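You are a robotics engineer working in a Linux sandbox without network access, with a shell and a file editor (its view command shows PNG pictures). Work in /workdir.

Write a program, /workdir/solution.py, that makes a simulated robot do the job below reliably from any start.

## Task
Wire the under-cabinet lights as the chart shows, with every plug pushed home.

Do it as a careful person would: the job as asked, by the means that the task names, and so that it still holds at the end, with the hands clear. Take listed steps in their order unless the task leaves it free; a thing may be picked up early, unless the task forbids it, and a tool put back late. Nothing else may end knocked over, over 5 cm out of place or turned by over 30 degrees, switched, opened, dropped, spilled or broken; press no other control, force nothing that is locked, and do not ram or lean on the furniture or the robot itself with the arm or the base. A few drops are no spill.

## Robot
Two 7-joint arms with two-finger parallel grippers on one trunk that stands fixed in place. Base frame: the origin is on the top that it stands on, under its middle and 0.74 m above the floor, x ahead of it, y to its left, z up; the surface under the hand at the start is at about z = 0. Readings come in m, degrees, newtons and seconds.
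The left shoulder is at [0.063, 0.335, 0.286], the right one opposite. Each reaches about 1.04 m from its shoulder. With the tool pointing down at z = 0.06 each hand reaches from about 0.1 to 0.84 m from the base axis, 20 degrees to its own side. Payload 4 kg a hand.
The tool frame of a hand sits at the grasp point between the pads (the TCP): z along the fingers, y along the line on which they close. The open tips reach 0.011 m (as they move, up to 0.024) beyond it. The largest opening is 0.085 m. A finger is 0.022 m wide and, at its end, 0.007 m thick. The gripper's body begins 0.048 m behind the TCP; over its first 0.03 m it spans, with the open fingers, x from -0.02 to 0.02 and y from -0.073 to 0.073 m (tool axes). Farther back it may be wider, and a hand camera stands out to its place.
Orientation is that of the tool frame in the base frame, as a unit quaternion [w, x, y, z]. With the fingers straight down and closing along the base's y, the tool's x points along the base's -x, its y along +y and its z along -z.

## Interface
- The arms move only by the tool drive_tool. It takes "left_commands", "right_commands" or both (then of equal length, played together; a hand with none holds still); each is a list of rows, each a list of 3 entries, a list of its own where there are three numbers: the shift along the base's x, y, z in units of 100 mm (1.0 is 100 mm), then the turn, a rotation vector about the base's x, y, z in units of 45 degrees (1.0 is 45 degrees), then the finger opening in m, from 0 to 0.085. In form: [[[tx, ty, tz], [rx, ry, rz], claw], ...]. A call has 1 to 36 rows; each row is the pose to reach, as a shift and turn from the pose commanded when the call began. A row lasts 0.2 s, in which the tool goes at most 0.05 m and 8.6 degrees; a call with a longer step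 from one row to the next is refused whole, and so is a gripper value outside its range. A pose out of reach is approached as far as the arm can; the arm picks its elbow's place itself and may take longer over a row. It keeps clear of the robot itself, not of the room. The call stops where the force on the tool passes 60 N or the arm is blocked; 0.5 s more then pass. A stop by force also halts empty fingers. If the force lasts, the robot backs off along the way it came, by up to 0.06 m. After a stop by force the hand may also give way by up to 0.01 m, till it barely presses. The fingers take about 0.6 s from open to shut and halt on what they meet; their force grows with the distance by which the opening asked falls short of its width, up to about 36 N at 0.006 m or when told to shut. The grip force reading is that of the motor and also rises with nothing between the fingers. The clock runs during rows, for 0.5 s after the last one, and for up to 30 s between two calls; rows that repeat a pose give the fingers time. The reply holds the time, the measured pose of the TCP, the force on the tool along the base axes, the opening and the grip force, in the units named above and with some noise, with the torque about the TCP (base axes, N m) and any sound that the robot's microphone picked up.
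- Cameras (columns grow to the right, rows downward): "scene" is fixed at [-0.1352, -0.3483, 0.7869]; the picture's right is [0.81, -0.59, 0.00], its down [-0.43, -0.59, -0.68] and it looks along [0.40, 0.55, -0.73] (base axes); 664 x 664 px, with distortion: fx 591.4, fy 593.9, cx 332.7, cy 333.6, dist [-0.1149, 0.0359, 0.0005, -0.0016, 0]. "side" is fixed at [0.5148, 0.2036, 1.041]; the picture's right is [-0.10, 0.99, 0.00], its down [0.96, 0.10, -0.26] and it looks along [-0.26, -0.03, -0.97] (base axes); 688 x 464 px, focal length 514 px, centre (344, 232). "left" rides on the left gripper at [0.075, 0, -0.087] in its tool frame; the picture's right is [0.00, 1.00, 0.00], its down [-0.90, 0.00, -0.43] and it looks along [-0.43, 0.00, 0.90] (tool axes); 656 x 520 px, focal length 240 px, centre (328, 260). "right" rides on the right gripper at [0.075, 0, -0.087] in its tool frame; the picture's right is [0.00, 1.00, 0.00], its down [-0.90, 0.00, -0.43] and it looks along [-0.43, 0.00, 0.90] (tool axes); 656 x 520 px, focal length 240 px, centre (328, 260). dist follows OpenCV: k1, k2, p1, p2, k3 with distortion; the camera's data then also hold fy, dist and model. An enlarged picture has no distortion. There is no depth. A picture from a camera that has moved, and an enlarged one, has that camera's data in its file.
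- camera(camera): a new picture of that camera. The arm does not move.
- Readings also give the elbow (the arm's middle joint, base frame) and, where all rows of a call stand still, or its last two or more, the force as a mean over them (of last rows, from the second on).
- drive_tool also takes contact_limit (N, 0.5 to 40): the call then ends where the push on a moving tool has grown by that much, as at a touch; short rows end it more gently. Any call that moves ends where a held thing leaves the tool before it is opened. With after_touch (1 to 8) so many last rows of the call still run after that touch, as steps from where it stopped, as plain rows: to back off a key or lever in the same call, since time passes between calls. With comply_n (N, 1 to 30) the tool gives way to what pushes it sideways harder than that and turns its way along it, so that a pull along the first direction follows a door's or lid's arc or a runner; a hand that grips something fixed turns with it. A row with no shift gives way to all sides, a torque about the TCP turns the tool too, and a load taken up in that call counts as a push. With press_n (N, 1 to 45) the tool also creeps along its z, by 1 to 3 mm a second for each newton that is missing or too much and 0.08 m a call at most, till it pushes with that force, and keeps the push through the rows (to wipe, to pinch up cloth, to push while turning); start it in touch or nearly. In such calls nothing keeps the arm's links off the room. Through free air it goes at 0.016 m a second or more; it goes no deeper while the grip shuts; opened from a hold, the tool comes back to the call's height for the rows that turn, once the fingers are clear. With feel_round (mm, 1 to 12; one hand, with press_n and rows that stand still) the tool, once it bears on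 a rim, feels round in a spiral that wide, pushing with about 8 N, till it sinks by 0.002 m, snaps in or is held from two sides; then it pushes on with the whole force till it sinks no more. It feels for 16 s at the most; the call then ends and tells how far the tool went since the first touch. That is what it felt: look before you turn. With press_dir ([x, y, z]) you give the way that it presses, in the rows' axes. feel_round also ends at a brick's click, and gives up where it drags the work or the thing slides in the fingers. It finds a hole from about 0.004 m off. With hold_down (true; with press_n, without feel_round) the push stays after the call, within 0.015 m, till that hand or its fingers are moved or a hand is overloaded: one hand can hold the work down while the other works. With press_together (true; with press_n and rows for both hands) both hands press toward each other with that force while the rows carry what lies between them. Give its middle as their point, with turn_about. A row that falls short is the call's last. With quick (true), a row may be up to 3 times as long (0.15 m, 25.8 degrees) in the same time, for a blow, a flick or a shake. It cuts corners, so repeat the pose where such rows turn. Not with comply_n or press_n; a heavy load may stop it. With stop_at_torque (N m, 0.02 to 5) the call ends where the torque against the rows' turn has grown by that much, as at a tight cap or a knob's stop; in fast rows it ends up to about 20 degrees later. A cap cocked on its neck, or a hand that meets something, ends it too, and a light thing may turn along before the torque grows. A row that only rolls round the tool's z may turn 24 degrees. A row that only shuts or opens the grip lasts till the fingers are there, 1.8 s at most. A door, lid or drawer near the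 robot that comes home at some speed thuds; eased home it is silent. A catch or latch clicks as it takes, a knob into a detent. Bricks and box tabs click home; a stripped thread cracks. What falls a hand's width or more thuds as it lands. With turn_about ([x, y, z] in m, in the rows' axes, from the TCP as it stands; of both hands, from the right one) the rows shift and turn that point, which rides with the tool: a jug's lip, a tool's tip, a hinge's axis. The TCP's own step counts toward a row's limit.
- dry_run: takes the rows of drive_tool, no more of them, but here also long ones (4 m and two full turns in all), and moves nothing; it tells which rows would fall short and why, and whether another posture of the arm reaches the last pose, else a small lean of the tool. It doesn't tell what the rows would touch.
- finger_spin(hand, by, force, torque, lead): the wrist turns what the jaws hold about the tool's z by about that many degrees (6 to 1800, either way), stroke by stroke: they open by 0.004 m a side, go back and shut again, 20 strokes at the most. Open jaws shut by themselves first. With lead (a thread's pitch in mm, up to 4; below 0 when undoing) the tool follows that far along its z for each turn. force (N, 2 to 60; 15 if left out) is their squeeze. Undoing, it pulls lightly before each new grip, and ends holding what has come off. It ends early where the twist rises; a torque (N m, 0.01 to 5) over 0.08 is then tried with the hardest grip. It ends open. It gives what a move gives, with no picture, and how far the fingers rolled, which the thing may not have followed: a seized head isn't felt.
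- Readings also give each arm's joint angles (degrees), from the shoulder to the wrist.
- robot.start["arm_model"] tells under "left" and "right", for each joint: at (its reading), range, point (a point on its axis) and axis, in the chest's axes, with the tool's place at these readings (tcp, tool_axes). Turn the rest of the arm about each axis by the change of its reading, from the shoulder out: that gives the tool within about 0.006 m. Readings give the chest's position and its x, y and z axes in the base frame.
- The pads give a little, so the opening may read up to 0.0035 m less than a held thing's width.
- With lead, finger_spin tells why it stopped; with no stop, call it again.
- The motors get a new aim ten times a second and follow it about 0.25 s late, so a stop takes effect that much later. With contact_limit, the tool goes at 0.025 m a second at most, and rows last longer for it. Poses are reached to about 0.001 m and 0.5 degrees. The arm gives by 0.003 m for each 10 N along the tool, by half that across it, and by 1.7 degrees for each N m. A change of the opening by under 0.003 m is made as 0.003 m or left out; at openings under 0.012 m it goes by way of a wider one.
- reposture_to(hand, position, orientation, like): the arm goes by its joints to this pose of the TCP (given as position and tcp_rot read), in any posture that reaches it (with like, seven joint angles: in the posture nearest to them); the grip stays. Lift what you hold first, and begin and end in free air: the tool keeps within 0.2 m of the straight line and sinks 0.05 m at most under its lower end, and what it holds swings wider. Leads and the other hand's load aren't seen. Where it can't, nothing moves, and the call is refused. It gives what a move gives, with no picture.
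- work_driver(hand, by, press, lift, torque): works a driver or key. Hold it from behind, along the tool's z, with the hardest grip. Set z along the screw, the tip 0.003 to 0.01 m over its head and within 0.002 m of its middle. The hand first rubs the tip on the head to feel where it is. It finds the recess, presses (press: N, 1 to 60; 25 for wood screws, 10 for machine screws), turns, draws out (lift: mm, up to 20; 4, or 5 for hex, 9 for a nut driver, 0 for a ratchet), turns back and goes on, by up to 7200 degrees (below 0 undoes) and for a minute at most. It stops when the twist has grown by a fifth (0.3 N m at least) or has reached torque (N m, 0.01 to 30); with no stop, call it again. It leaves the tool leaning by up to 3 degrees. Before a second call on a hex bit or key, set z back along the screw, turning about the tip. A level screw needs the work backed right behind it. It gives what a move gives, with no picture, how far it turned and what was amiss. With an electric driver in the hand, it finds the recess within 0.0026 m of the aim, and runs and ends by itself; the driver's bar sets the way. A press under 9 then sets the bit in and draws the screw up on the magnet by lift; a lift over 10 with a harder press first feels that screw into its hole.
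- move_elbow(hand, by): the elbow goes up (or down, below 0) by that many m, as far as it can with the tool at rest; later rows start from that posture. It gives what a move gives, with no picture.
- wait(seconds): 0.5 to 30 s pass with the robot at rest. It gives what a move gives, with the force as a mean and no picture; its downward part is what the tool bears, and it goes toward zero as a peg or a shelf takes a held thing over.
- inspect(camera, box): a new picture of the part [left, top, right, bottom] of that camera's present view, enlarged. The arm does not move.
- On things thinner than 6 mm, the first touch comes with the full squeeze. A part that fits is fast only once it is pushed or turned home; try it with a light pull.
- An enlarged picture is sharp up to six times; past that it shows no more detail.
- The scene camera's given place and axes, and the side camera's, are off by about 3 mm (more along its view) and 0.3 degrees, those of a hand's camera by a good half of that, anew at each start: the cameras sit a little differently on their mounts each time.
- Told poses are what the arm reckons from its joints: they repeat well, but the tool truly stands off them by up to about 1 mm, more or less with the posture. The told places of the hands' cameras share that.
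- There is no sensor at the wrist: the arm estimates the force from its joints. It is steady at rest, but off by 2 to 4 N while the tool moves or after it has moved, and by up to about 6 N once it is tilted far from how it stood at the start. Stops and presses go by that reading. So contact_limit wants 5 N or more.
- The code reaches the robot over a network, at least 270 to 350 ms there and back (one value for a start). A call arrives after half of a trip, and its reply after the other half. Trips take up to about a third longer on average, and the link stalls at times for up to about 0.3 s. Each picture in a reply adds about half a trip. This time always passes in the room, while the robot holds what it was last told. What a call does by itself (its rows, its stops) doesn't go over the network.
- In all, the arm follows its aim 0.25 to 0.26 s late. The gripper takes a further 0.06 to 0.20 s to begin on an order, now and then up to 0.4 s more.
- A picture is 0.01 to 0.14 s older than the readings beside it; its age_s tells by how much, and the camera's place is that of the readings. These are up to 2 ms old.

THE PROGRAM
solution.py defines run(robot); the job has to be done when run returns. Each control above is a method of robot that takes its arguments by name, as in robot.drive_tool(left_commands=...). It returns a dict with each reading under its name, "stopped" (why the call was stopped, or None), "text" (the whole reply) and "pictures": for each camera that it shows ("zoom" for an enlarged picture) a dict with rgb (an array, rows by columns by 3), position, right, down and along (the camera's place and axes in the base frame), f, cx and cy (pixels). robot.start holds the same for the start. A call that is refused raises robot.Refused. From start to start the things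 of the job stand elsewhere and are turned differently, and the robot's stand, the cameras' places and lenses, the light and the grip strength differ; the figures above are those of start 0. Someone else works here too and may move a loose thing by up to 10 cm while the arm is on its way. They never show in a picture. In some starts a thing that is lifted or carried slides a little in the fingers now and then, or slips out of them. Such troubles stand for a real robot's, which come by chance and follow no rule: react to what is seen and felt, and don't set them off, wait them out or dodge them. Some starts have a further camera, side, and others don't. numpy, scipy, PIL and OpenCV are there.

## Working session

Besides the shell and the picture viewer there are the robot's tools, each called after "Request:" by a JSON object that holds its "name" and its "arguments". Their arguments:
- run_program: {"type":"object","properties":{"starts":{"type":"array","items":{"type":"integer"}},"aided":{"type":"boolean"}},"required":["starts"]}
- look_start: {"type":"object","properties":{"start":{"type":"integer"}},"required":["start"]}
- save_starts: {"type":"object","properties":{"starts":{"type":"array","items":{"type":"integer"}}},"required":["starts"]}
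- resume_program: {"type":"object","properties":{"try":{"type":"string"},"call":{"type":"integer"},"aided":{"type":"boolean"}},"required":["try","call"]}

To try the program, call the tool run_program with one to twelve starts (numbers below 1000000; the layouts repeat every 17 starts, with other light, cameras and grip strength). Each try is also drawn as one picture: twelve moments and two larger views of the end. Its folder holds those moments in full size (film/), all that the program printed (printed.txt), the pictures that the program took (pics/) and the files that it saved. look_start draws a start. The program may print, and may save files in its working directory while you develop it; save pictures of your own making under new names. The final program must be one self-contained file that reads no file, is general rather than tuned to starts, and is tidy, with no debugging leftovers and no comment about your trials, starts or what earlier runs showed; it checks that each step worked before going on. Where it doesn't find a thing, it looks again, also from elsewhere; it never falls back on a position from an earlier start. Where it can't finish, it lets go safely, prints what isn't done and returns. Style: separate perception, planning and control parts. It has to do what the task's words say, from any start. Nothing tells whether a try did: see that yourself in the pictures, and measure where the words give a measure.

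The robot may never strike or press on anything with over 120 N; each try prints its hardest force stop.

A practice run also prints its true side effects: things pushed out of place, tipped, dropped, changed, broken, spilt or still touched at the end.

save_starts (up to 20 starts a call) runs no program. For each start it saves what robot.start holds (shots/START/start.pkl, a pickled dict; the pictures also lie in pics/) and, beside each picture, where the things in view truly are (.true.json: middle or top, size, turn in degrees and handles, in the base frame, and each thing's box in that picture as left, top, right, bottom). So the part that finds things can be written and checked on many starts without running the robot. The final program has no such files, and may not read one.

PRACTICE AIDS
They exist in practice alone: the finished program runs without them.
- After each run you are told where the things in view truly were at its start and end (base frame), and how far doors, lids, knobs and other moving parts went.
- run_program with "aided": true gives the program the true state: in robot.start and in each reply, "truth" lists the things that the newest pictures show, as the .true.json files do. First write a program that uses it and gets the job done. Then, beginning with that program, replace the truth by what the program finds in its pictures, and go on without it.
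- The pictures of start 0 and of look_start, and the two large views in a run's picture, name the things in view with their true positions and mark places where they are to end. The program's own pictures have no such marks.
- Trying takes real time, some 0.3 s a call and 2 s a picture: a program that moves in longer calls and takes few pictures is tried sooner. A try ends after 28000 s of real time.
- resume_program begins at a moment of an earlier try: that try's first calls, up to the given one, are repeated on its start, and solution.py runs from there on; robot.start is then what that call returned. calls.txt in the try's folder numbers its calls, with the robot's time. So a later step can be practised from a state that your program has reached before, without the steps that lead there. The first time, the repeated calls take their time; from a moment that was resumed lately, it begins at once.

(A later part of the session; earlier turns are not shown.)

```bash
cd /workdir; cat src/60_plan.py
```

```text
# =============================================================================
# Planning: what an arm can do
# =============================================================================

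TRANSIT_HEIGHT = 0.10
CARRY_RISE = 0.03
HOVER = 0.06
STAND_OFF = 0.06
SURVEY_HEIGHT, SURVEY_DEPTH = 0.30, -0.135
CHANGE_OF_HANDS = 1.0


class ArmModel:
    """An arm as shoulder, elbow and wrist, for judging how well it can follow a path."""

    def __init__(self, model, chest):
        points = np.array(model["point"])
        self.foot = chest.point(points[0])[:2]
        self.shoulder = chest.point(points[1])
        self.upper = np.linalg.norm(points[3] - points[1])
        self.fore = np.linalg.norm(points[5] - points[3])
        self.hand = np.linalg.norm(np.array(model["tcp"]) - points[5])
        self.twist_sign = np.sign(np.dot(model["axis"][6], model["tool_axes"][2]))
        self.board = None
        self.other_hand = None

    def wrist(self, pose):
        return pose.origin - self.hand * pose.axes[:, 2]

    def strain(self, poses, twist_now=None):
        """Zero for an easy path, growing toward the joints' ends, infinite beyond them.

        With twist_now the arm stands at the first pose; without, its wrist may be wound either way.
        """
        axes = np.array([pose.axes for pose in poses])
        along, across = axes[:, :, 2], axes[:, :, 1]
        wrists = np.array([pose.origin for pose in poses]) - self.hand * along
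        ahead = slice(0 if twist_now is None else min(2, len(poses) - 1), None)
        reach = np.linalg.norm(wrists - self.shoulder, axis=1)
        slack = self.upper + self.fore - reach[ahead].max()
        if slack < 0.006 or reach[ahead].min() < 0.255:
            return np.inf
        line = unit(wrists - self.shoulder)
        run = ((self.upper ** 2 + reach ** 2 - self.fore ** 2) / (2 * reach))[:, None]
        rise = unit(UP - line * line[:, 2:]) * np.sqrt(np.maximum(self.upper ** 2 - run ** 2, 0))
        forearm = unit(line * (reach[:, None] - run) - rise)
        hinge = np.cross(along, forearm)
        bend = np.degrees(np.arccos(np.clip(np.sum(forearm * along, axis=1), -1, 1)))[ahead]
        bent_back = np.sum(hinge * unit(np.cross(line, UP)), axis=1) < -0.05
        twist = np.degrees(np.unwrap(np.arctan2(np.sum(np.cross(hinge, across) * along, axis=1),
                                                np.sum(hinge * across, axis=1))))
        anchor = (twist.max() + twist.min()) / 2 if twist_now is None else twist[0] - twist_now
        twist -= 360 * np.round(anchor / 360)
        # Near the end of its twist the arm swings its elbow aside, which must not go past the board.
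        swing = np.radians(np.sign(twist) * np.clip(np.abs(twist) - 140, 0, 80))[:, None]
        elbows = self.shoulder + line * run + rise * np.cos(swing) + np.cross(rise, line) * np.sin(swing)
        most_twist = np.abs(twist[ahead]).max()
        if bend.max() > 113 or bend.min() < 6 or bent_back[ahead].any() or most_twist > 220:
            return np.inf
        if self.board.local(elbows[ahead])[:, 0].max() > max(0.2, self.board.local(self.shoulder)[0] + 0.035):
            return np.inf
        apart = np.linalg.norm(wrists[ahead, :2] - self.other_hand[:2], axis=1).min()
        excess = [(0.035 - slack) / 0.02, (0.30 - reach[ahead].min()) / 0.03, (25 - bend.min()) / 10,
                  (bend.max() - 103) / 8, (most_twist - 140) / 40, (0.32 - apart) / 0.04]
        return float(np.sum(np.maximum(excess, 0) ** 2))

    def sweep(self, start, end, spin=0.0, step=0.04):
        """Poses from start to end that keep the wrist over a straight line."""
        path = interpolate(start, end, step, spin)
        first, last = self.wrist(start), self.wrist(end)
        for share, pose in zip(np.arange(1, len(path) + 1) / len(path), path):
            pose.origin[:2] += (first + share * (last - first) - self.wrist(pose))[:2]
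        return path

    def route(self, start, end, spin=0.0):
        """Up to a free height, across, and down to the end."""
        above_start = start.at_height(max(start.origin[2], TRANSIT_HEIGHT))
        above_end = end.at_height(max(end.origin[2], TRANSIT_HEIGHT))
        path = interpolate(start, above_start, 0.04) if start.origin[2] < TRANSIT_HEIGHT - 0.005 else []
        path += self.sweep(above_start, above_end, spin)
        return path + (interpolate(above_end, end, 0.03) if end.origin[2] < TRANSIT_HEIGHT else [])


def plan_route(arm, start, twist, goal, then=()):
    """(cost, poses) of the easiest way through free air to the goal: direct, or by a stop in easy reach."""
    def rated(route):
        return arm.strain([start, *route, *then], twist) + 0.02 * len(route), route

    options = [rated(arm.route(start, goal, spin)) for spin in (0, 360, -360)]
    if min(cost for cost, _ in options) > arm.strain([goal, *then]) + 3:
        between = (start.origin + goal.origin) / 2 - arm.shoulder
        azimuth = np.degrees(np.arctan2(between[1], between[0]))
        for radius, heading in itertools.product((0.35, 0.5), (tool_angles(start)[0], tool_angles(goal)[0])):
            stop = tool_frame((arm.shoulder + radius * turn(azimuth)[:, 0]) * [1, 1, 0] + 0.2 * UP, heading)
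            if arm.board.local(stop.origin)[0] < 0.03:
                options += [rated(arm.route(start, stop, first) + arm.route(stop, goal, second))
                            for first, second in ((0, 0), (360, 0), (-360, 0), (0, 360), (0, -360))]
    return min(options, key=lambda option: option[0])


def park_place(arm):
    """A place high up and out to the arm's own side, or as far round as the board allows."""
    limit = max(0.1, arm.board.local(arm.shoulder)[0] - 0.03)
    places = [(arm.shoulder + 0.27 * turn(azimuth)[:, 0]) * [1, 1, 0] + 0.34 * UP
              for azimuth in np.sign(arm.shoulder[1]) * np.arange(55.0, -60.0, -5.0)]
    return next((place for place in places if arm.board.local(place)[0] <= limit), places[0])


def park_pose(arm, start, twist):
    poses = [tool_frame(park_place(arm), tool_angles(start)[0] + swing) for swing in range(-150, 181, 30)]
    return min(poses, key=lambda pose: plan_route(arm, start, twist, pose)[0] + 3 * arm.strain([pose]))


def plan_survey(arms, board, y, working):
    """The hand and pose for looking down on the table at that place along the board."""
    options = []
    for (side, arm), offset, roll in itertools.product(arms.items(), np.arange(-0.4, 0.41, 0.04), (0, 22, -22)):
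        if roll * offset <= 0:
            pose = board @ tool_frame([SURVEY_DEPTH, y + offset, SURVEY_HEIGHT], 0.0, roll)
            cost = 2 * arm.strain([pose]) + (offset / 0.12) ** 2 + (roll / 22) ** 2
            options.append((cost + CHANGE_OF_HANDS * (side != working), side, pose))
    return min(options, key=lambda option: option[0])[1:]


def calibration_poses(arm, board):
    """A socket, and poses from which the hand's camera sees it and its neighbours from different sides."""
    def poses_for(name):
        return [frame(board.point(socket_place(name)), board.heading + swing) @ tool_frame([-back, 0.0, height])
                for swing, back, height in ((-30, 0.035, 0.05), (0, 0.02, 0.13), (0, 0.055, 0.04), (30, 0.035, 0.05))]

    name = min(SOCKETS, key=lambda name: arm.strain(poses_for(name)) - len(neighbours(name)))
    return name, poses_for(name)


def neighbours(socket):
    return [name for name, y in SOCKETS.items() if 0 < abs(y - SOCKETS[socket]) < 0.045]


def clears_board(tool, board, taken):
    """Whether the nearly shut gripper keeps off the board and the plugs in the taken sockets."""
    outline = [(0.011, 0.018, 0.024), (0.011, 0.018, 0.005), (0.012, 0.03, -0.015), (0.02, 0.05, -0.035),
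               (0.022, 0.066, -0.05), (0.045, 0.045, -0.08)]
    points = [(x * i, y * j, z) for x, y, z in outline for i in (-1, 0, 1) for j in (-1, -0.5, 0, 0.5, 1)]
    depth, side, height = board.local(tool.point([*points, (0.095, 0.025, -0.075), (0.095, -0.025, -0.075)])).T
    along = (side > BOARD_RIGHT - 0.01) & (side < BOARD_LEFT + 0.01)
    hits = along & ((depth > BOARD_FRONT - 0.003) & (height < BOARD_TOP + 0.004) | (depth > -0.003) & (height < 0.062))
    for socket in taken:
        hits |= (np.abs(side - SOCKETS[socket]) < 0.011) & (depth > -PLUG_TAIL - 0.008) & (height < SOCKET_HEIGHT + 0.012)
    return not hits.any()


# =============================================================================
# Planning: taking a plug to its socket
# =============================================================================

def backed(tool, distance):
    return tool.shifted(-distance * tool.axes[:, 2])


def pinch_pose(point, heading, pitch, roll, clearance, opening):
    """The tool pose with the pads about a point, as deep as the table allows."""
    lean, tip = np.radians([pitch, roll])
    corner = FINGER_HALF_WIDTH * abs(np.sin(lean)) + (opening / 2 + FINGER_THICKNESS) * abs(np.sin(tip))
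    depth = min((point[2] - clearance - corner) / (np.cos(lean) * np.cos(tip)), 0.0045)
    return backed(tool_frame(point, heading, roll, pitch), FINGER_REACH - depth)


def plug_grasp(plug, pitch, roll, clearance):
    """The tool pose that takes a plug by its body, with the fingers clear of its front."""
    lean = np.radians(pitch)
    back = 0.0040 + FINGER_HALF_WIDTH / np.cos(lean) + 0.012 * max(-np.tan(lean), 0.0)
    heading, _, own_pitch = turn_angles(plug.axes)
    return pinch_pose(plug.point([-back, 0, 0]), heading, pitch + own_pitch, roll, clearance, PLUG_OPENING)


def hold_of(grasp, plug):
    """The plug's pose in the tool's axes once the pads have centred and squared it."""
    hold = grasp.inverse() @ plug
    along = unit(hold.axes[:, 0] * [1, 0, 1])
    across = np.array([0.0, 1.0, 0.0])
    return Frame(hold.origin * [1, 0, 1], np.column_stack([along, across, np.cross(along, across)]))


def seat_pose(board, socket, roll=0.0):
    return board @ frame(socket_place(socket), 0.0, roll)


def before_seat(seat, hold, distance):
    """The tool pose that holds the plug's body this far before the socket."""
    return seat @ frame([-distance, 0, 0]) @ hold.inverse()


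def fingers_lead(hold):
    """How far the fingers stand out past the front of the plug's body, at the height of the housings."""
    corners = box_corners((-FINGER_HALF_WIDTH, FINGER_HALF_WIDTH), (0.0,), (FINGER_REACH - 0.022, FINGER_REACH))
    return hold.local(corners)[:, 0].max()


def carry_path(arm, grasp, stand_off, step=0.03):
    height = max(grasp.origin[2], stand_off.origin[2]) + CARRY_RISE
    lifted, arrived = grasp.at_height(height), stand_off.at_height(height)
    return (interpolate(grasp, lifted, step) + arm.sweep(lifted, arrived, step=step)
            + interpolate(arrived, stand_off, step))


@dataclass
class Transfer:
    """How one hand takes a plug (pitch, roll) and offers it to a socket (seat_roll)."""
    side: str
    plug: Plug
    socket: str
    pitch: float
    roll: float
    seat_roll: float
    cost: float = 0.0

    def path(self, arm, board):
        grasp = plug_grasp(self.plug.pose, self.pitch, self.roll, LOW_TIPS)
        seat, hold = seat_pose(board, self.socket, self.seat_roll), hold_of(grasp, self.plug.pose)
        return [backed(grasp, HOVER), grasp,
                *carry_path(arm, grasp, before_seat(seat, hold, STAND_OFF), 0.08), before_seat(seat, hold, -0.004)]


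def plan_transfers(arms, plug, board, socket, taken):
    """All ways to take that plug to the socket."""
    seat_rolls = (0, 10, -10, 20, -20) + (() if neighbours(socket) else (28, -28, 34, -34, 39, -39))
    for (side, arm), pitch in itertools.product(arms.items(), (0, 8, -8, 15, -15, 22, 30)):
        grasps = {roll: plug_grasp(plug.pose, pitch, roll, LOW_TIPS) for roll in (0, 8, -8)}
        roll = min(grasps, key=lambda roll: arm.strain([grasps[roll]]) + (roll / 5) ** 2)
        if np.isinf(arm.strain([grasps[roll]])) or not clears_board(grasps[roll], board, taken):
            continue
        hold = hold_of(grasps[roll], plug.pose)

        def seating_cost(seat_roll):
            seat = seat_pose(board, socket, seat_roll)
            return arm.strain([before_seat(seat, hold, gap) for gap in (STAND_OFF, -0.004)]) + (seat_roll / 25) ** 2

        transfer = Transfer(side, plug, socket, pitch, roll, min(seat_rolls, key=seating_cost))
        transfer.cost = (arm.strain(transfer.path(arm, board)) + (pitch / 14) ** 2 + (roll / 5) ** 2
                         + (transfer.seat_roll / 25) ** 2)
        if np.isfinite(transfer.cost):
            yield transfer


def next_plugs(link, links, loose, seated, board):
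    """(plug, socket, cost) for each plug that may go into a socket of this link next."""
    def place_of(*plugs):
        return np.mean([board.local(plug.middle)[1] for plug in plugs])

    done = [end for end in link.ends if end in seated]
    if done:
        mate = seated[done[0]].mate
        return [(mate, end, 0.0) for end in link.ends if end not in seated and mate is not None]
    leads = [(plug, plug.mate) for plug in loose if plug.colour == link.colour and plug.mate in loose
             and place_of(plug) > place_of(plug.mate)]
    if not leads:
        return []
    rank = sum(other.colour == link.colour and other.place > link.place and not set(other.ends) & set(seated)
               for other in links)
    lead = sorted(leads, key=lambda lead: -place_of(*lead))[min(rank, len(leads) - 1)]
    options = []
    for plug, socket in zip(lead, sorted(link.ends, key=lambda end: -SOCKETS[end])):
        span = np.linalg.norm(board.point(socket_place(socket)) - plug.mate.middle)
        options.append((plug, socket, (max(span - 0.2, 0) / 0.1) ** 2 + (max(0.14 - span, 0) / 0.05) ** 2))
    return options


def plan_transfer(arms, options, table, taken, working):
    """The easiest transfer of any of these plugs that the fingers can get at, or None."""
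    transfers = []
    for plug, socket, cost in options:
        room = finger_room(table, plug)
        if room is None or plug.mishaps >= 2:
            continue
        for transfer in plan_transfers(arms, plug, table.board, socket, taken):
            transfer.cost += cost + (room > LOW_TIPS) + 3 * plug.mishaps + CHANGE_OF_HANDS * (transfer.side != working)
            transfers.append(transfer)
    return min(transfers, key=lambda transfer: transfer.cost, default=None)


# =============================================================================
# Planning: pulling a plug by its cord to where the fingers can get at it
# =============================================================================

@dataclass
class Tug:
    """One hand pinches a cord at a point (with that heading and pitch) and drags it by shift."""
    side: str
    colour: str
    point: np.ndarray
    heading: float
    pitch: float
    opening: float
    cost: float
    shift: np.ndarray = None

    def pinch(self, clearance=0.001):
        return pinch_pose(self.point, self.heading, self.pitch, 0.0, clearance, self.opening)

    def path(self):
        lifted = self.pinch().shifted(0.016 * UP)
        return [backed(self.pinch(), HOVER), self.pinch(), lifted, lifted.shifted(self.shift)]


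def pinches(arms, plug, table, taken, working):
    """(index, tug) for the best pinch at each point of the plug's cord that lies bare."""
    cord, clutter = plug.cord, table.clutter(cord=plug.cord)
    mate = plug.mate
    last = len(cord) - (28 if mate is not None and mate.socket else 6)
    for index in range(5, last, 3):
        point, (dx, dy, _) = cord[index], cord[index - 2] - cord[index + 2]
        along = np.degrees(np.arctan2(dy, dx))
        if table.at(table.layers[plug.colour], cord[index - 2:index + 3]).mean() < 0.4:
            continue
        options = []
        for skew, opening in ((0, 0.016), (20, 0.022), (-20, 0.022), (38, 0.028), (-38, 0.028)):
            reach = opening / 2 + FINGER_THICKNESS + 0.002
            crowd = table.at(clutter, frame(point, along + skew).point(patch((-0.014, 0.014), (-reach, reach), 0.0))).sum()
            for (side, arm), flip, pitch in itertools.product(arms.items(), (0, 180), (0, 20, -20, -35, -48)):
                cost = (crowd / 10 + (skew / 22) ** 2 + (pitch / 28) ** 2 + index / 15
                        + CHANGE_OF_HANDS * (side != working))
                options.append(Tug(side, plug.colour, point, along + skew + flip, pitch, opening, cost))
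        best = None
        for tug in sorted(options, key=lambda tug: tug.cost):
            if best is not None and tug.cost > best.cost:
                break
            pinch = tug.pinch()
            tug.cost += arms[tug.side].strain([backed(pinch, HOVER), pinch])
            if np.isfinite(tug.cost) and (best is None or tug.cost < best.cost) and clears_board(pinch, table.board, taken):
                best = tug
        if best is not None:
            yield index, best


def trail(chain, shifts):
    """Where the points of a chain end when its first one is dragged by each of the shifts."""
    links = np.linalg.norm(np.diff(chain, axis=0), axis=1)
    points = np.repeat(chain[None], len(shifts), axis=0)
    for share in np.linspace(0, 1, 31)[1:]:
        points[:, 0] = chain[0] + share * shifts
        for k, link in enumerate(links):
            points[:, k + 1] = points[:, k] + link * unit(points[:, k + 1] - points[:, k])
    return points


def plan_tug(arms, plug, socket, table, taken, working):
    """The pull on its cord that leaves the plug lying free and in easy reach, or None."""
    board = table.board
    room = ndimage.distance_transform_edt(table.clutter(plug, plug.cord) == 0) * table.CELL
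    shoulders = np.array([arm.shoulder[:2] for arm in arms.values()])
    shifts = np.array([length * turn(heading)[:, 0] for heading in range(0, 360, 15)
                       for length in (0.05, 0.07, 0.09, 0.12, 0.15, 0.19, 0.24, 0.3)])
    tugs = []
    for index, tug in sorted(pinches(arms, plug, table, taken, working), key=lambda entry: entry[1].cost)[:10]:
        chain = np.array([*plug.cord[index:0:-3], plug.tail, plug.middle]) * [1, 1, 0]
        ends = trail(chain, shifts)
        middles, forward, drops = ends[:, -1], unit(ends[:, -1] - ends[:, -2]), ends[:, 0]
        spines = middles[:, None] + forward[:, None] * np.array([-0.015, 0.0, 0.015])[:, None] + table.HEIGHT * UP
        depths = board.local(np.concatenate([spines, drops[:, None]], axis=1))[..., 0]
        costs = (tug.cost + (np.maximum(0.032 - table.at(room, spines, 0.02).min(axis=1), 0) / 0.006) ** 2
                 + 5 * (1 - table.at(table.seen.astype(np.float32), spines).mean(axis=1))
                 + (np.maximum(depths.max(axis=1) + 0.075, 0) / 0.01) ** 2
                 + (np.maximum(-0.27 - depths.min(axis=1), 0) / 0.015) ** 2
                 + (np.maximum(np.linalg.norm(middles[:, None, :2] - shoulders, axis=2).min(axis=1) - 0.64, 0) / 0.03) ** 2
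                 + (np.linalg.norm(middles - board.point([-0.1, SOCKETS[socket], 0.0]), axis=1) / 0.3) ** 2
                 + 0.7 * (1 - forward @ board.axes[:, 0]) + np.linalg.norm(shifts, axis=1) / 0.15
                 + (np.maximum(0.035 - np.linalg.norm(middles - chain[-1], axis=1), 0) / 0.005) ** 2)
        if plug.mate is not None and plug.mate.socket:
            spare = np.linalg.norm(np.diff(plug.cord[index:], axis=0), axis=1).sum() - 0.035
            costs[np.linalg.norm(drops - plug.mate.tail, axis=1) > spare] = np.inf
        for choice in np.argsort(costs)[:12]:
            option = replace(tug, shift=shifts[choice], cost=costs[choice])
            option.cost += arms[tug.side].strain(option.path())
            if np.isfinite(option.cost) and clears_board(option.pinch().shifted(option.shift), board, taken):
                tugs.append(option)
    return min(tugs, key=lambda tug: tug.cost, default=None)
```

```bash
cd /workdir; cat src/80_job.py; cat dev/hooks.py dev/spies.py dev/replay.py dev/pics.py dev/seg.sh
```

```text
# =============================================================================
# Control: the job
# =============================================================================

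class Job:
    STEPS_A_LINK = 16

    def __init__(self, robot):
        self.robot = robot
        self.board, self.working = None, None
        self.hands, self.arms, self.seated = {}, {}, {}
        self.links, self.loose, self.pillars = [], [], []

    def do(self):
        self.set_up()
        for link in self.links:
            self.wire(link)

    def set_up(self):
        start = self.robot.start
        self.board = find_board([View.of(picture) for picture in start["pictures"].values()])
        chest = Frame(np.array(start["chest position"]), np.array(start["chest axes"]).T)
        self.arms = {side: ArmModel(start["arm_model"][side], chest) for side in ("left", "right")}
        for arm in self.arms.values():
            arm.board = self.board
        for arm, other in itertools.permutations(self.arms.values()):
            arm.other_hand = park_place(other)
        self.pillars = [(chest.origin[:2], 0.11)] + [(arm.foot, 0.07) for arm in self.arms.values()]
        self.hands = {side: Hand(self.robot, side, arm, self.board) for side, arm in self.arms.items()}
        for side in self.hands:
            self.use(side).calibrate()
        self.links = read_chart()

    def use(self, side):
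        """Gives that hand, with the other one parked out of its way."""
        if side != self.working:
            for hand in self.hands.values():
                if hand.side != side:
                    hand.travel(park_pose(hand.arm, hand.pose, hand.twist), opening=FULLY_OPEN)
            self.working = side
        return self.hands[side]

    def wire(self, link):
        blind = 0
        for _ in range(self.STEPS_A_LINK):
            if all(end in self.seated for end in link.ends):
                return
            try:
                table = self.survey(link.place + (0.0, -0.2, 0.2, -0.35, 0.35)[blind % 5])
                options = next_plugs(link, self.links, self.loose, self.seated, table.board)
                blind = 0 if options else blind + 1
                if options:
                    self.advance(options, table)
            except Setback:
                self.let_go()

    def survey(self, y):
        side, pose = plan_survey(self.arms, self.board, y, self.working)
        hand = self.use(side)
        hand.travel(pose, opening=FULLY_OPEN)
        table = TableMap(hand.look_down(), hand.calibration.board, self.pillars)
        seated, before, self.loose = list(self.seated.values()), self.loose, []
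        for colour in COLOURS:
            expected = sum(link.colour == colour and end not in self.seated for link in self.links for end in link.ends)
            if expected:
                self.loose += find_leads(table, colour, before, seated, expected)
        return table

    def advance(self, options, table):
        transfer = plan_transfer(self.arms, options, table, self.seated, self.working)
        if transfer is not None:
            return self.connect(transfer)
        tugs = [plan_tug(self.arms, plug, socket, table, self.seated, self.working) for plug, socket, _ in options]
        tugs = [tug for tug in tugs if tug is not None]
        if not tugs:
            raise Setback("no cord to pull")
        self.pull(min(tugs, key=lambda tug: tug.cost))

    def look_closely(self, hand, point, reach):
        board = hand.calibration.board
        view = hand.look_at([point], reach)
        return TableMap([view], board, self.pillars, board.local(point), (0.06, 0.06))

    def connect(self, transfer):
        hand = self.use(transfer.side)
        path = transfer.path(hand.arm, hand.calibration.board)
        hand.travel(path[0], path[1:], FULLY_OPEN)
        hold = self.take(hand, transfer)
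        seat = seat_pose(hand.calibration.board, transfer.socket, transfer.seat_roll)
        if not hand.follow(carry_path(hand.arm, hand.pose, before_seat(seat, hold, STAND_OFF))):
            raise Setback("the plug did not arrive")
        self.insert(hand, transfer, hold)
        plug = transfer.plug
        plug.socket, plug.pose = transfer.socket, seat_pose(hand.calibration.board, transfer.socket)
        self.seated[transfer.socket] = plug
        self.loose.remove(plug)
        self.let_go()

    def take(self, hand, transfer):
        """Grips the plug that the hand hovers over, and gives its pose in the tool's axes."""
        plug = transfer.plug
        table = self.look_closely(hand, plug.middle, 0.045)
        found = next((other for other in find_loose_plugs(table, plug.colour, self.seated.values())
                      if other.lies_like(plug)), None)
        if found is None:
            plug.mishaps += 1
            raise Setback("the plug is no longer there")
        plug.pose = found.pose
        clearance = finger_room(table, plug)
        if clearance is None:
            plug.mishaps += 2
            raise Setback("the plug is covered")
        grasp = plug_grasp(plug.pose, transfer.pitch, transfer.roll, clearance)
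        hand.opening = PLUG_OPENING
        hand.move(backed(grasp, 0.02), 0.01)
        reached = hand.move(grasp, contact_limit=9)
        if reached:
            hand.set_opening(0.0)
        if not reached or abs(hand.width - 2 * BODY_HALF + 0.0005) > 0.0018:
            plug.mishaps += 1
            raise Setback("the fingers did not get the plug")
        return hold_of(hand.pose, plug.pose)

    def aim(self, hand, transfer, hold):
        """Looks at the held plug and its socket together, and gives the seat and the hold as they are."""
        seat = seat_pose(hand.calibration.board, transfer.socket, transfer.seat_roll)
        expected = hand.pose @ hold
        told = hand.picture_of([seat.origin, expected.point([-PLUG_TAIL, 0, 0])], 0.012)
        pixel = hand.sight_sockets(told, [transfer.socket], 0.005).get(transfer.socket)
        view = hand.calibration.corrected(told)
        seat = seat_pose(hand.calibration.board, transfer.socket, transfer.seat_roll)
        if pixel is not None:
            seat = Frame(nearest_on_ray(view, pixel, seat.origin), seat.axes)
        fit = fit_held_plug(view, transfer.plug.colour, hand.pose, expected)
        if fit is None or hand.width < BODY_HALF:
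            raise Setback("the plug is not in the fingers")
        hold = hand.pose.inverse() @ fit.pose
        if fingers_lead(hold) > -0.0005:
            raise Setback("the plug has slid too deep into the fingers")
        return seat, hold

    def insert(self, hand, transfer, hold):
        for _ in range(3):
            hand.move(before_seat(seat_pose(hand.calibration.board, transfer.socket, transfer.seat_roll), hold, STAND_OFF))
            seat, hold = self.aim(hand, transfer, hold)
            hand.move(before_seat(seat, hold, PIN_LENGTH + 0.004))
            hand.move(before_seat(seat, hold, PIN_LENGTH + 0.003))
            snapped = self.push_home(hand, seat, hold)
            hand.ease_off(seat.axes[:, 0])
            if snapped:
                return
        raise Setback("the plug did not go in")

    def push_home(self, hand, seat, hold):
        def gap():
            return -seat.local((hand.pose @ hold).origin)[0]

        way = seat.axes[:, 0].tolist()
        hand.follow([hand.pose.shifted(seat.axes[:, 0] * (gap() + 0.001))], contact_limit=7)
        for force in (14, 24, 34, 45, 45):
            if hand.heard_snap:
                return True
            if gap() > PIN_LENGTH - 0.002:
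                hand.stay(3, press_n=force, press_dir=way, feel_round=4)
                if gap() > PIN_LENGTH - 0.002:
                    return False
            else:
                hand.stay(10, press_n=force, press_dir=way)
        return hand.heard_snap

    def pull(self, tug):
        hand = self.use(tug.side)
        path = tug.path()
        hand.travel(path[0], path[1:], FULLY_OPEN)
        point = find_cord(self.look_closely(hand, tug.point, 0.04), tug.colour, tug.point, tug.heading)
        if point is None:
            raise Setback("the cord is no longer there")
        tug = replace(tug, point=point)
        hand.opening = tug.opening
        hand.move(backed(tug.pinch(), 0.015), 0.012)
        hand.move(tug.pinch(0.005), 0.01)
        hand.follow([hand.pose.shifted(-0.009 * UP)], contact_limit=6)
        hand.move(hand.pose.shifted(0.001 * UP))
        hand.set_opening(0.0)
        lifted = hand.pose.shifted(0.016 * UP)
        there = lifted.shifted(tug.shift)
        hand.follow([lifted, there, there.shifted(-0.011 * UP)], contact_limit=12)
        self.let_go()

    def let_go(self):
        hand = self.hands[self.working]
        if hand.opening < PLUG_OPENING:
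            hand.set_opening(PLUG_OPENING)
        if hand.pose.origin[2] < TRANSIT_HEIGHT:
            hand.move(backed(hand.pose, 0.045), 0.015)


def run(robot):
    Job(robot).do()
# ---- development hooks (never part of the final program) ----
import pickle as _pk, time as _time, traceback as _tb, os as _os
np.set_printoptions(precision=4, suppress=True, linewidth=220)
_LOG = None
def log(*a):
    if _LOG: print(*a, file=_LOG, flush=True)
class DevStop(BaseException): pass
def _strip(r):
    r = dict(r)
    if r.get('pictures'): r['pictures'] = {k: {kk: vv for kk, vv in p.items() if kk != 'rgb'} for k, p in r['pictures'].items()}
    return r
class Rec:
    def __init__(s, robot):
        s._r = robot; s.start = robot.start; s.Refused = robot.Refused; s.calls = [('start', {}, _strip(robot.start))]; s.truth = robot.start.get('truth'); s.npic = 0
    def __getattr__(s, name):
        def call(**kw):
            try: r = getattr(s._r, name)(**kw)
            except s.Refused as e:
                log('   REFUSED', name, e); s.calls.append((name, kw, str(e))); raise
            s.calls.append((name, kw, _strip(r)))
            n = len(s.calls) - 1
            if r.get('pictures'):
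                s.truth = r.get('truth'); log(f'   #{n} pic{s.npic}', name, kw); s.npic += len(r['pictures'])
            elif 'left_position' in r:
                h = kw.get('hand') or ('left' if 'left_commands' in kw else 'right')
                q = r[h + '_tcp_rot']; p = Frame(np.array(r[h + '_position']), Rotation.from_quat([*q[1:], q[0]]).as_matrix())
                extra = [l[:200] for l in r['text'].split('\n') if not l.startswith(("left_", "right_", "chest", "time", "stops so far", "left joints", "right joints"))]
                opts = {k: (np.round(v, 2).tolist() if isinstance(v, list) else v) for k, v in kw.items() if 'commands' not in k}
                log(f'   #{n} t{r["time"]}', h[0], len(kw.get(h + '_commands', [])), opts or '', p.origin, tool_angles(p).round(1), 'F', r[h + '_force'], 'w', r[h + '_gripper_width'], 'j7', r[h + '_joint angles'][6], extra or '')
            return r
        return call
def spy(owner, name, show):
    g = globals(); f = g[name] if owner is None else getattr(owner, name)
    def wrapped(*a, **k):
        t = _time.process_time()
        try: out = f(*a, **k)
        except Exception as e:
            log(name, 'raised', repr(e)); raise
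        try:
            s = show(out, *a, **k)
            if s is not None: log(f'{name} [{_time.process_time() - t:.1f}s]', s)
        except Exception: log(name, 'spy failed', _tb.format_exc())
        return out
    if owner is None: g[name] = wrapped
    else: setattr(owner, name, wrapped)
REC = None
def true_plugs():
    return [frame(t['centre'], t['yaw'] + 90) @ frame([0.008, 0, 0]) for t in (REC.truth or []) if 'plug' in t['name']]
def vs_truth(pose):
    T = true_plugs()
    if not T: return ''
    t = min(T, key=lambda t: np.linalg.norm(t.origin - pose.origin))
    return f'err {(pose.point([-0.008,0,0]) - t.point([-0.008,0,0])) @ pose.axes * 1000} dh {wrap(pose.heading - t.heading):.1f}'
_run = run
def run(robot):
    global _LOG, REC
    _LOG = open(getattr(robot, 'log_name', 'log.txt') if 'Replay' in type(robot).__name__ else 'log.txt', 'w'); REC = Rec(robot)
    try: _run(REC)
    except DevStop: pass
    except Exception: log(_tb.format_exc()); print(_tb.format_exc())
    finally:
        log('cpu', _time.process_time())
        if 'Replay' not in type(robot).__name__: _pk.dump(REC.calls, open('rec.pkl', 'wb'))
def _p(plug): return f'{plug.colour[0]}{plug.middle[:2].round(3)}h{plug.pose.heading:.0f}' if plug is not None else 'None'
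spy(Calibration, 'solve', lambda out, c: None)
spy(Hand, 'calibrate', lambda out, h: f'{h.side} {out} {h.calibration.values * 1000} {h.calibration.board.origin}')
spy(Hand, 'sight_sockets', lambda out, h, v, names, s: f'{list(out)} of {names} miss {np.abs(h.calibration._misses(h.calibration.values)[-1]) * 1000 if out else None}' if len(names) == 1 else None)
spy(Job, 'survey', lambda out, j, y: f'y={y:.2f} ' + ' | '.join(f'{_p(p)}>{(p.mate.socket or j.loose.index(p.mate)) if p.mate else None} c{p.certainty:.0f}' for p in j.loose))
spy(None, 'plan_transfer', lambda t, *a: 'none' if t is None else f'{t.side} {_p(t.plug)} -> {t.socket} pitch {t.pitch} roll {t.roll} seat {t.seat_roll} cost {t.cost:.1f}')
spy(None, 'plan_tug', lambda t, arms, plug, *a: 'none' if t is None else f'{_p(plug)} {t.side} at {t.point} h{t.heading:.0f} pitch {t.pitch} open {t.opening} shift {t.shift} cost {t.cost:.1f}')
spy(None, 'finger_room', lambda out, table, plug: f'{_p(plug)} {out} ' + vs_truth(plug.pose))
spy(None, 'fit_held_plug', lambda fit, view, colour, tool, exp: 'none' if fit is None else f'match {fit.body_match:.2f} {fit.end_match:.2f} moved {exp.local(fit.pose.origin) * 1000} {turn_angles(exp.axes.T @ fit.pose.axes).round(1)} ' + vs_truth(fit.pose))
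spy(Job, 'push_home', lambda out, j, hand, seat, hold: f'{out} at {seat.local((hand.pose @ hold).origin) * 1000}')
for _n in ('advance', 'survey'): spy(Job, _n, lambda *a: None)
"""replay.py RUN : runs the current solution.py against a recorded try (as long as the calls agree in kind)."""
import sys,glob,pickle,os,types,cv2,numpy as np
class Replay:
    class Refused(Exception): pass
    def __init__(s,run,upto=None):
        s.dir=sorted(glob.glob('/workdir/runs/%s*'%run))[-1]; s.calls=pickle.load(open(s.dir+'/rec.pkl','rb')); s.log_name='/workdir/dev/replay.txt'
        s.files=[f for f in sorted(glob.glob(s.dir+'/pics/*.png'),key=lambda f:int(os.path.basename(f).split('_')[0])) if not os.path.basename(f).startswith('000_')]
        s.start=s.calls[0][2]; s.n=0; s.upto=upto; k=0; s.pic_of={}
        for c,p in s.start['pictures'].items(): p['rgb']=cv2.imread(f'{s.dir}/pics/000_{c}.png')[...,::-1].copy()
        for n,(name,kw,r) in enumerate(s.calls):
            if n and isinstance(r,dict) and r.get('pictures'): s.pic_of[n]=k; k+=1
    def reply(s,n):
        r=s.calls[n][2]
        if n in s.pic_of:
            r=dict(r); r['pictures']={c:dict(p,rgb=cv2.imread(s.files[s.pic_of[n]])[...,::-1].copy()) for c,p in r['pictures'].items()}
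        return r
    def __getattr__(s,name):
        def call(**kw):
            s.n+=1
            if s.n>=len(s.calls) or s.calls[s.n][0]!=name or (s.upto and s.n>s.upto): print('replay ends at',s.n); raise sys.modules['prog'].DevStop()
            if isinstance(s.calls[s.n][2],str): raise s.Refused(s.calls[s.n][2])
            return s.reply(s.n)
        return call
def program(path='/workdir/solution.py'):
    m=types.ModuleType('prog'); sys.modules['prog']=m; exec(compile(open(path).read(),path,'exec'),m.__dict__); return m
def capture(run,names,upto=None,path=None):
    """Replays with the try's own program (or another), and gives the arguments and results of the named functions."""
    R=Replay(run,upto); m=program(path or R.dir+'/solution.py'); got={n:[] for n in names}
    for n in names:
        owner,attr=(getattr(m,n.split('.')[0]),n.split('.')[1]) if '.' in n else (m,n)
        def wrap(f,n=n):
            def g(*a,**k):
                e=[a,None,R.n,m.REC.truth]; got[n].append(e); e[1]=f(*a,**k); return e[1]
            return g
        setattr(owner,attr,wrap(getattr(owner,attr)))
    m.run(R); return got
if __name__=='__main__':
    program().run(Replay(sys.argv[1],int(sys.argv[2]) if len(sys.argv)>2 else None))
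"""pics.py RUN n1,n2,.. [cols] [scale] : montage of the pictures of these calls (hand pictures turned so that ahead is up)"""
import sys,cv2
from replay import Replay
from mont import mont
R=Replay(sys.argv[1]); ns=[int(x) for x in sys.argv[2].split(',')]; ims=[]
for n in ns:
    p=list(R.reply(n)['pictures'].values())[0]; im=p['rgb'][...,::-1]
    ims.append(im[::-1,::-1] if R.calls[n][1]['camera'] in('left','right') else cv2.resize(im,(656,520)))
cv2.imwrite('m0.png',mont(ims,int(sys.argv[3]) if len(sys.argv)>3 else 3,float(sys.argv[4]) if len(sys.argv)>4 else 0.6,labels=ns))
#!/bin/bash
# seg.sh RUN from to : log between two call numbers
f=$(ls -d /workdir/runs/$1* | tail -1)/log.txt
awk -v a=$2 -v b=$3 '/^   #/{n=substr($1,2)+0} n>=a&&n<=b' $f | sed 's/the force on the tool changed[^]]*/TOUCH/; s/stopped in row \([0-9]*\) ([a-z]* hand): /r\1 /g; s/, .press_dir.: \[[^]]*\]//' | cut -c1-${4:-300}
```

```bash
cd /workdir; grep -v "pic[0-9]* inspect" runs/008*/log.txt | grep -v '^   #.*[0-9] *$' | sed 's/the force on the tool changed[^]]*/TOUCH/; s/stopped in row \([0-9]*\) ([a-z]* hand): /r\1 /g; s/, .press_dir.: \[[^]]*\]//' | cut -c1-230 | head -120
```

```text
calibrate [0.4s] left True [  -0.7851    1.6803    2.1732    1.665    -2.5702   -1.2764   -1.6131   -1.0276 -873.7091] [0.4324 0.1169 0.    ]
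calibrate [0.3s] right True [   1.2464    0.5435    4.5475    1.9293    1.4821    0.23     -2.2463   -0.4935 -827.898 ] [0.4318 0.1175 0.    ]
survey [3.6s] y=0.26 b[0.316 0.237]h5>1 c110 | b[0.321 0.181]h7>0 c110 | b[0.375 0.432]h-11>3 c113 | b[0.386 0.487]h-10>2 c113 | w[0.347 0.059]h-12>None c139 | w[0.359 0.114]h-12>None c139
finger_room [0.0s] b[0.386 0.487]h-10 0.002 err [-0.2225  1.3766  0.0749] dh 1.2
finger_room [0.0s] b[0.375 0.432]h-11 0.002 err [-0.3937  1.0286 -0.0355] dh 0.1
plan_transfer [0.1s] left b[0.375 0.432]h-11 -> DIMMER IN pitch 0 roll 0 seat -10 cost 1.6
finger_room [0.0s] b[0.376 0.432]h-11 0.002 err [0.2853 1.5014 0.3777] dh -0.1
sight_sockets [0.0s] ['DIMMER IN'] of ['DIMMER IN'] miss [0.8942 0.0053]
fit_held_plug [0.0s] match 0.70 0.95 moved [0.1175 0.5182 0.243 ] [ 0.  -0.   0.1] err [1.1329 1.8222 0.2713] dh 0.3
   #39 t85.0 l 1 {'contact_limit': 7} [0.4129 0.3433 0.0513] [ -0.2 -10.   -0.8] F [1.8, 0.4, -0.9] w 0.012 j7 -129.5 ["r1 TOUCH]
   #40 t87.9 l 10 {'press_n': 14} [0.4176 0.3434 0.0512] [  0.1 -10.1  -1.5] F [-14.0, 1.7, 4.7] w 0.012 j7 -130.8 ['heard: snap']
push_home [0.0s] True at [ 0.0512  0.1607 -0.264 ]
survey [3.9s] y=0.26 b[0.32  0.181]h8>1 c143 | b[0.315 0.238]h4>0 c143 | b[0.388 0.483]h18>DIMMER IN c150 | w[0.346 0.059]h-11>None c10 | w[ 0.299 -0.011]h-5>None c9 | w[0.358 0.111]h-23>None c9
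finger_room [0.0s] b[0.388 0.483]h18 0.002 err [1.81   0.7366 0.1157] dh 0.3
plan_transfer [0.0s] left b[0.388 0.483]h18 -> DRIVER OUT pitch -8 roll 0 seat -10 cost 1.3
finger_room [0.0s] b[0.388 0.483]h18 0.002 err [1.7427 0.9738 0.21  ] dh -0.3
sight_sockets [0.0s] ['DRIVER OUT'] of ['DRIVER OUT'] miss [0.6203 0.0333]
fit_held_plug [0.0s] match 0.82 0.91 moved [-0.077   0.2654  0.8232] [-0.1  0.1  1.7] err [0.7432 1.2854 0.5232] dh 0.3
   #57 t118.9 l 1 {'contact_limit': 7} [0.4097 0.4244 0.0524] [  0.4 -10.3  -9.7] F [0.3, -0.1, -1.6] w 0.012 j7 -130.7 ["r1 TOUCH]
   #58 t127.8 l 3 {'press_n': 14, 'feel_round': 4} [0.42   0.4248 0.0528] [ -0.3 -10.2 -12.5] F [-2.0, 0.5, 0.0] w 0.012 j7 -133.0 ['the left tool went since the first touch: [0.0072, 0.0003, 0.0002]', 'heard: snap', 'r3 it sank a
push_home [0.0s] True at [ 0.09    0.1478 -0.1893]
survey [3.8s] y=0.09 b[0.316 0.237]h5>1 c145 | b[0.321 0.181]h5>0 c145 | w[0.359 0.114]h-12>3 c102 | w[0.347 0.059]h-13>2 c102 | w[ 0.277 -0.206]h-21>7 c97 | w[ 0.299 -0.011]h-6>6 c97 | w[ 0.282 -0.07 ]h-15>5 c97 | w[ 0.299 -0.155
finger_room [0.0s] b[0.316 0.237]h5 0.002 err [ 1.191   0.5685 -0.016 ] dh 0.3
finger_room [0.0s] b[0.321 0.181]h5 0.002 err [ 0.8784 -0.2283 -0.1554] dh -0.8
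plan_transfer [0.1s] left b[0.321 0.181]h5 -> CONTROLLER IN pitch -8 roll 0 seat 0 cost 0.6
finger_room [0.0s] b[0.321 0.181]h6 0.002 err [ 1.0282 -0.5291  0.2955] dh -0.5
sight_sockets [0.0s] ['CONTROLLER IN'] of ['CONTROLLER IN'] miss [0.0219 0.2201]
fit_held_plug [0.0s] match 0.95 0.93 moved [0.2942 0.1716 0.2355] [ 0.1  0.  -1.1] err [1.7803 0.5297 0.2506] dh -0.0
   #76 t166.4 l 1 {'contact_limit': 7} [0.4145 0.1171 0.0528] [-0.1 -0.2 -6.1] F [2.7, -0.7, -2.2] w 0.012 j7 134.6 ["r1 TOUCH]
   #78 t172.3 l 10 {'press_n': 24} [0.4207 0.1167 0.0531] [-0.4  0.3 -7.9] F [-23.6, 1.2, 5.3] w 0.012 j7 136.0 ['heard: snap']
push_home [0.0s] True at [ 1.0793 -0.098  -0.4483]
survey [3.4s] y=0.09 b[0.317 0.237]h16>CONTROLLER IN c150 | w[0.347 0.059]h-13>5 c149 | w[ 0.3   -0.011]h-7>3 c151 | w[ 0.282 -0.07 ]h-15>2 c151 | w[ 0.277 -0.208]h-25>6 c148 | w[0.359 0.114]h-11>1 c149 | w[ 0.299 -0.157]h-23>4 c1
finger_room [0.0s] b[0.317 0.237]h16 0.002 err [ 1.0513 -0.4463 -0.0986] dh 0.5
plan_transfer [0.0s] left b[0.317 0.237]h16 -> DIMMER OUT pitch -8 roll 0 seat 10 cost 0.8
finger_room [0.0s] b[0.318 0.237]h15 0.002 err [ 1.5318 -0.1506  0.2553] dh -0.1
sight_sockets [0.0s] ['DIMMER OUT'] of ['DIMMER OUT'] miss [0.5916 0.1559]
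fit_held_plug [0.0s] match 0.74 0.93 moved [0.0593 0.4275 0.064 ] [ 0.3  0.1 -1.5] err [1.5715 0.5792 0.5589] dh 0.4
   #95 t202.7 l 1 {'contact_limit': 7} [0.4137 0.2975 0.0511] [-0.2 10.  -6.6] F [0.9, 2.4, -1.2] w 0.012 j7 143.7 ["r1 TOUCH]
   #97 t208.4 l 10 {'press_n': 24} [0.4197 0.2974 0.0518] [-0.2 10.  -8. ] F [-24.8, -0.4, 8.5] w 0.012 j7 145.1 ['heard: snap']
push_home [0.0s] True at [ 0.6074  0.4331 -0.5764]
survey [2.2s] y=-0.01 w[ 0.3   -0.011]h-6>3 c151 | w[0.347 0.059]h-12>2 c149 | w[0.359 0.114]h-14>1 c149 | w[ 0.282 -0.07 ]h-15>0 c151 | w[ 0.278 -0.207]h-23>5 c149 | w[ 0.299 -0.156]h-22>4 c149
finger_room [0.0s] w[0.359 0.114]h-14 0.0048 err [2.1921 0.3042 0.0769] dh -0.8
finger_room [0.0s] w[0.347 0.059]h-12 0.002 err [ 1.2563 -0.7852 -0.058 ] dh -0.3
plan_transfer [0.1s] left w[0.347 0.059]h-12 -> CONTROLLER 3 pitch 0 roll 0 seat 0 cost 0.1
finger_room [0.0s] w[0.347 0.059]h-12 0.002 err [ 0.7862 -0.4999  1.195 ] dh -0.3
sight_sockets [0.0s] ['CONTROLLER 3'] of ['CONTROLLER 3'] miss [0.0594 0.0648]
fit_held_plug [0.0s] match 0.81 0.94 moved [-0.0483  0.3699  0.0514] [ 0.1 -0.1 -0.6] err [1.4396 0.0092 1.2997] dh 0.2
   #114 t237.1 l 1 {'contact_limit': 7} [0.4126 0.0029 0.0514] [-0.7  0.1  0.8] F [1.0, -0.9, -0.7] w 0.012 j7 117.4 ["r1 TOUCH]
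   #115 t239.9 l 10 {'press_n': 14} [0.4182 0.0027 0.0516] [-0.5  0.5 -0. ] F [-13.7, 2.2, 2.9] w 0.012 j7 118.3 ['heard: snap']
push_home [0.0s] True at [0.2401 0.2427 0.2029]
survey [2.4s] y=-0.01 w[ 0.282 -0.07 ]h-15>1 c149 | w[ 0.3   -0.011]h-7>0 c149 | w[ 0.299 -0.156]h-21>3 c149 | w[ 0.278 -0.207]h-22>2 c149 | w[0.358 0.114]h10>CONTROLLER 3 c150
finger_room [0.0s] w[0.358 0.114]h10 0.002 err [-0.0872  1.2201 -0.0764] dh 7.7
plan_transfer [0.1s] left w[0.358 0.114]h10 -> SINK pitch 0 roll 0 seat 10 cost 0.2
finger_room [0.0s] w[0.36  0.114]h1 None err [ 1.7345 -0.3478  0.5076] dh -0.7
advance raised Setback('the plug is covered')
survey [2.3s] y=-0.01 w[ 0.3   -0.011]h-7>2 c150 | w[ 0.299 -0.156]h-21>3 c148 | w[ 0.283 -0.07 ]h-15>0 c150 | w[ 0.278 -0.207]h-25>1 c148 | w[0.359 0.115]h9>CONTROLLER 3 c150
finger_room [0.0s] w[0.359 0.115]h9 0.002 err [1.1552 1.4316 0.0045] dh 7.1
plan_transfer [0.0s] none
plan_tug [0.2s] w[0.359 0.115]h9 left at [0.2517 0.1325 0.0018] h195 pitch 20 open 0.016 shift [-0.075  -0.1299  0.    ] cost 3.5
   #133 t275.1 l 1 {'contact_limit': 6} [0.2623 0.1354 0.0262] [-164.7    0.1   20. ] F [-0.1, 0.1, -0.1] w 0.0156 j7 -25.8 ["r1 TOUCH]
survey [2.4s] y=-0.01 w[ 0.299 -0.011]h-6>2 c104 | w[0.271 0.056]h47>CONTROLLER 3 c104 | w[ 0.283 -0.073]h-15>0 c104 | w[ 0.299 -0.156]h-20>4 c149 | w[ 0.278 -0.207]h-25>3 c149
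finger_room [0.0s] w[0.271 0.056]h47 0.002 err [-0.0127 -1.4366 -0.1813] dh -0.6
plan_transfer [0.1s] left w[0.271 0.056]h47 -> SINK pitch 0 roll 0 seat 10 cost 0.5
finger_room [0.0s] w[0.27  0.057]h48 0.002 err [ 0.0701 -0.6736  1.1686] dh -0.1
sight_sockets [0.0s] ['SINK'] of ['SINK'] miss [0.3209 0.0343]
fit_held_plug [0.0s] match 0.91 0.92 moved [-0.1009  0.3573  0.0322] [ 0.4 -0.1 -1.6] err [0.5244 0.1875 0.7802] dh 0.4
   #153 t319.4 l 1 {'contact_limit': 7} [0.4134 0.2012 0.0516] [ 0.  10.   1.4] F [2.2, 0.1, 0.9] w 0.012 j7 119.0 ["r1 TOUCH]
   #154 t322.3 l 10 {'press_n': 14} [0.418  0.2011 0.0518] [-0.2 10.2  0.6] F [-13.8, -0.3, 6.5] w 0.012 j7 120.5 ['heard: snap']
push_home [0.0s] True at [-0.0736  0.3957  0.3077]
survey [2.1s] y=-0.13 w[ 0.283 -0.074]h-16>3 c116 | w[ 0.277 -0.207]h-25>2 c139 | w[ 0.299 -0.155]h-21>1 c139 | w[0.309 0.01 ]h-6>0 c116
finger_room [0.0s] w[0.309 0.01 ]h-6 0.0048 err [ 0.6871 -0.3097 -0.1503] dh -0.7
finger_room [0.0s] w[ 0.283 -0.074]h-16 0.002 err [ 1.1856 -0.7251 -0.0929] dh -1.3
plan_transfer [0.1s] left w[ 0.283 -0.074]h-16 -> RANGE pitch 0 roll 0 seat 0 cost 0.0
finger_room [0.0s] w[ 0.283 -0.073]h-15 0.002 err [0.5072 0.2636 1.1617] dh -0.3
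sight_sockets [0.0s] ['RANGE'] of ['RANGE'] miss [0.0483 0.1757]
fit_held_plug [0.0s] match 0.90 0.86 moved [-0.4732  0.5177  0.2384] [ 0.3 -0.1 -0.3] err [ 0.4039 -0.2648  0.9038] dh 0.5
   #171 t350.9 l 1 {'contact_limit': 7} [ 0.4112 -0.1002  0.052 ] [-0.3  0.2  0.3] F [1.2, 0.4, -1.1] w 0.012 j7 108.3 ["r1 TOUCH]
   #173 t356.6 l 10 {'press_n': 24} [ 0.4188 -0.1006  0.0521] [-0.9  0.8 -1.2] F [-24.6, 9.1, 9.2] w 0.012 j7 111.0 ['heard: snap']
push_home [0.0s] True at [-0.2033  0.1302  0.2348]
survey [1.9s] y=-0.13 w[0.315 0.015]h26>RANGE c149 | w[ 0.299 -0.156]h-21>2 c148 | w[ 0.278 -0.207]h-24>1 c148
finger_room [0.0s] w[0.315 0.015]h26 0.0048 err [ 1.1591 -0.4918 -0.09  ] dh 0.2
plan_transfer [0.1s] left w[0.315 0.015]h26 -> CONTROLLER 1 pitch 0 roll 0 seat 0 cost 1.0
finger_room [0.0s] w[0.315 0.015]h25 0.0048 err [ 1.1568 -0.2984  0.438 ] dh -0.6
sight_sockets [0.0s] ['CONTROLLER 1'] of ['CONTROLLER 1'] miss [0.0811 0.0841]
fit_held_plug [0.0s] match 0.92 0.92 moved [0.8704 0.1177 0.8843] [0.  0.  0.2] err [ 0.2953 -0.4082  1.5912] dh -0.1
   #190 t385.4 l 1 {'contact_limit': 7} [0.4082 0.0788 0.0544] [-0.1 -0.2  0.2] F [-0.6, 0.7, 0.1] w 0.012 j7 114.6 ["r1 TOUCH]
   #191 t398.9 l 3 {'press_n': 14, 'feel_round': 4} [0.4152 0.0792 0.0565] [-1.4  0.2 -5.7] F [-1.1, -2.2, -0.4] w 0.012 j7 121.9 ['the left tool went since the first touch: [0.0048, 0.0003, 0.0022]', 'r3 it sank and bears again, 
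   #193 t404.8 l 10 {'press_n': 34} [0.4229 0.0791 0.0551] [-2.1  0.7 -8.3] F [-33.6, 1.3, 6.7] w 0.012 j7 124.9 ['heard: snap']
push_home [0.0s] True at [ 2.547   0.2318 -1.0182]
survey [1.6s] y=-0.20 w[ 0.299 -0.155]h-20>1 c146 | w[ 0.277 -0.207]h-24>0 c146
finger_room [0.0s] w[ 0.299 -0.155]h-20 0.002 err [ 1.176  -1.4453 -0.0682] dh -0.4
finger_room [0.0s] w[ 0.277 -0.207]h-24 0.002 err [ 1.4256 -1.2801 -0.2046] dh -0.9
plan_transfer [0.1s] left w[ 0.277 -0.207]h-24 -> PANTRY pitch 0 roll 0 seat 0 cost 0.0
finger_room [0.0s] w[ 0.277 -0.205]h-23 0.002 err [0.8804 0.2083 0.914 ] dh 0.2
sight_sockets [0.0s] ['PANTRY'] of ['PANTRY'] miss [0.2176 0.1049]
fit_held_plug [0.0s] match 0.92 0.95 moved [-0.6681  0.3715  0.69  ] [ 0.2 -0.   1.4] err [ 0.836  -0.3283  1.7587] dh 0.5
   #210 t434.2 l 1 {'contact_limit': 7} [ 0.4136 -0.2151  0.0511] [-0.1 -0.1 -1.7] F [0.3, 1.3, -1.9] w 0.012 j7 108.3 ["r1 TOUCH]
   #211 t437.1 l 10 {'press_n': 14} [ 0.4193 -0.2156  0.0512] [-0.4  0.5 -2.6] F [-11.6, 6.9, 3.3] w 0.012 j7 110.0 ['heard: snap']
push_home [0.0s] True at [0.0665 0.1796 0.3465]
survey [1.6s] y=-0.20 w[ 0.317 -0.15 ]h13>PANTRY c118
finger_room [0.0s] w[ 0.317 -0.15 ]h13 0.002 err [ 1.046  -2.1703 -0.1239] dh -0.2
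plan_transfer [0.0s] left w[ 0.317 -0.15 ]h13 -> CONTROLLER 2 pitch 0 roll 0 seat 0 cost 0.0
finger_room [0.0s] w[ 0.317 -0.149]h13 0.002 err [ 1.1498 -1.2504  0.2746] dh 0.4
sight_sockets [0.0s] ['CONTROLLER 2'] of ['CONTROLLER 2'] miss [0.212  0.0449]
fit_held_plug [0.0s] match 1.00 0.87 moved [-0.2678  0.0377  0.7845] [ 0.2 -0.   1. ] err [ 1.1322 -0.4765  1.2669] dh 0.2
   #228 t466.7 l 1 {'contact_limit': 7} [0.4143 0.0409 0.0522] [-0.5 -0.2 -1.1] F [2.5, 0.1, -2.2] w 0.012 j7 110.7 ["r1 TOUCH]
   #229 t469.5 l 10 {'press_n': 14} [0.4187 0.0408 0.0525] [-0.7  0.3 -2.3] F [-14.1, 3.0, 4.8] w 0.012 j7 112.4 ['heard: snap']
push_home [0.0s] True at [ 0.0309  0.1283 -0.0751]
cpu 37.491445161
```

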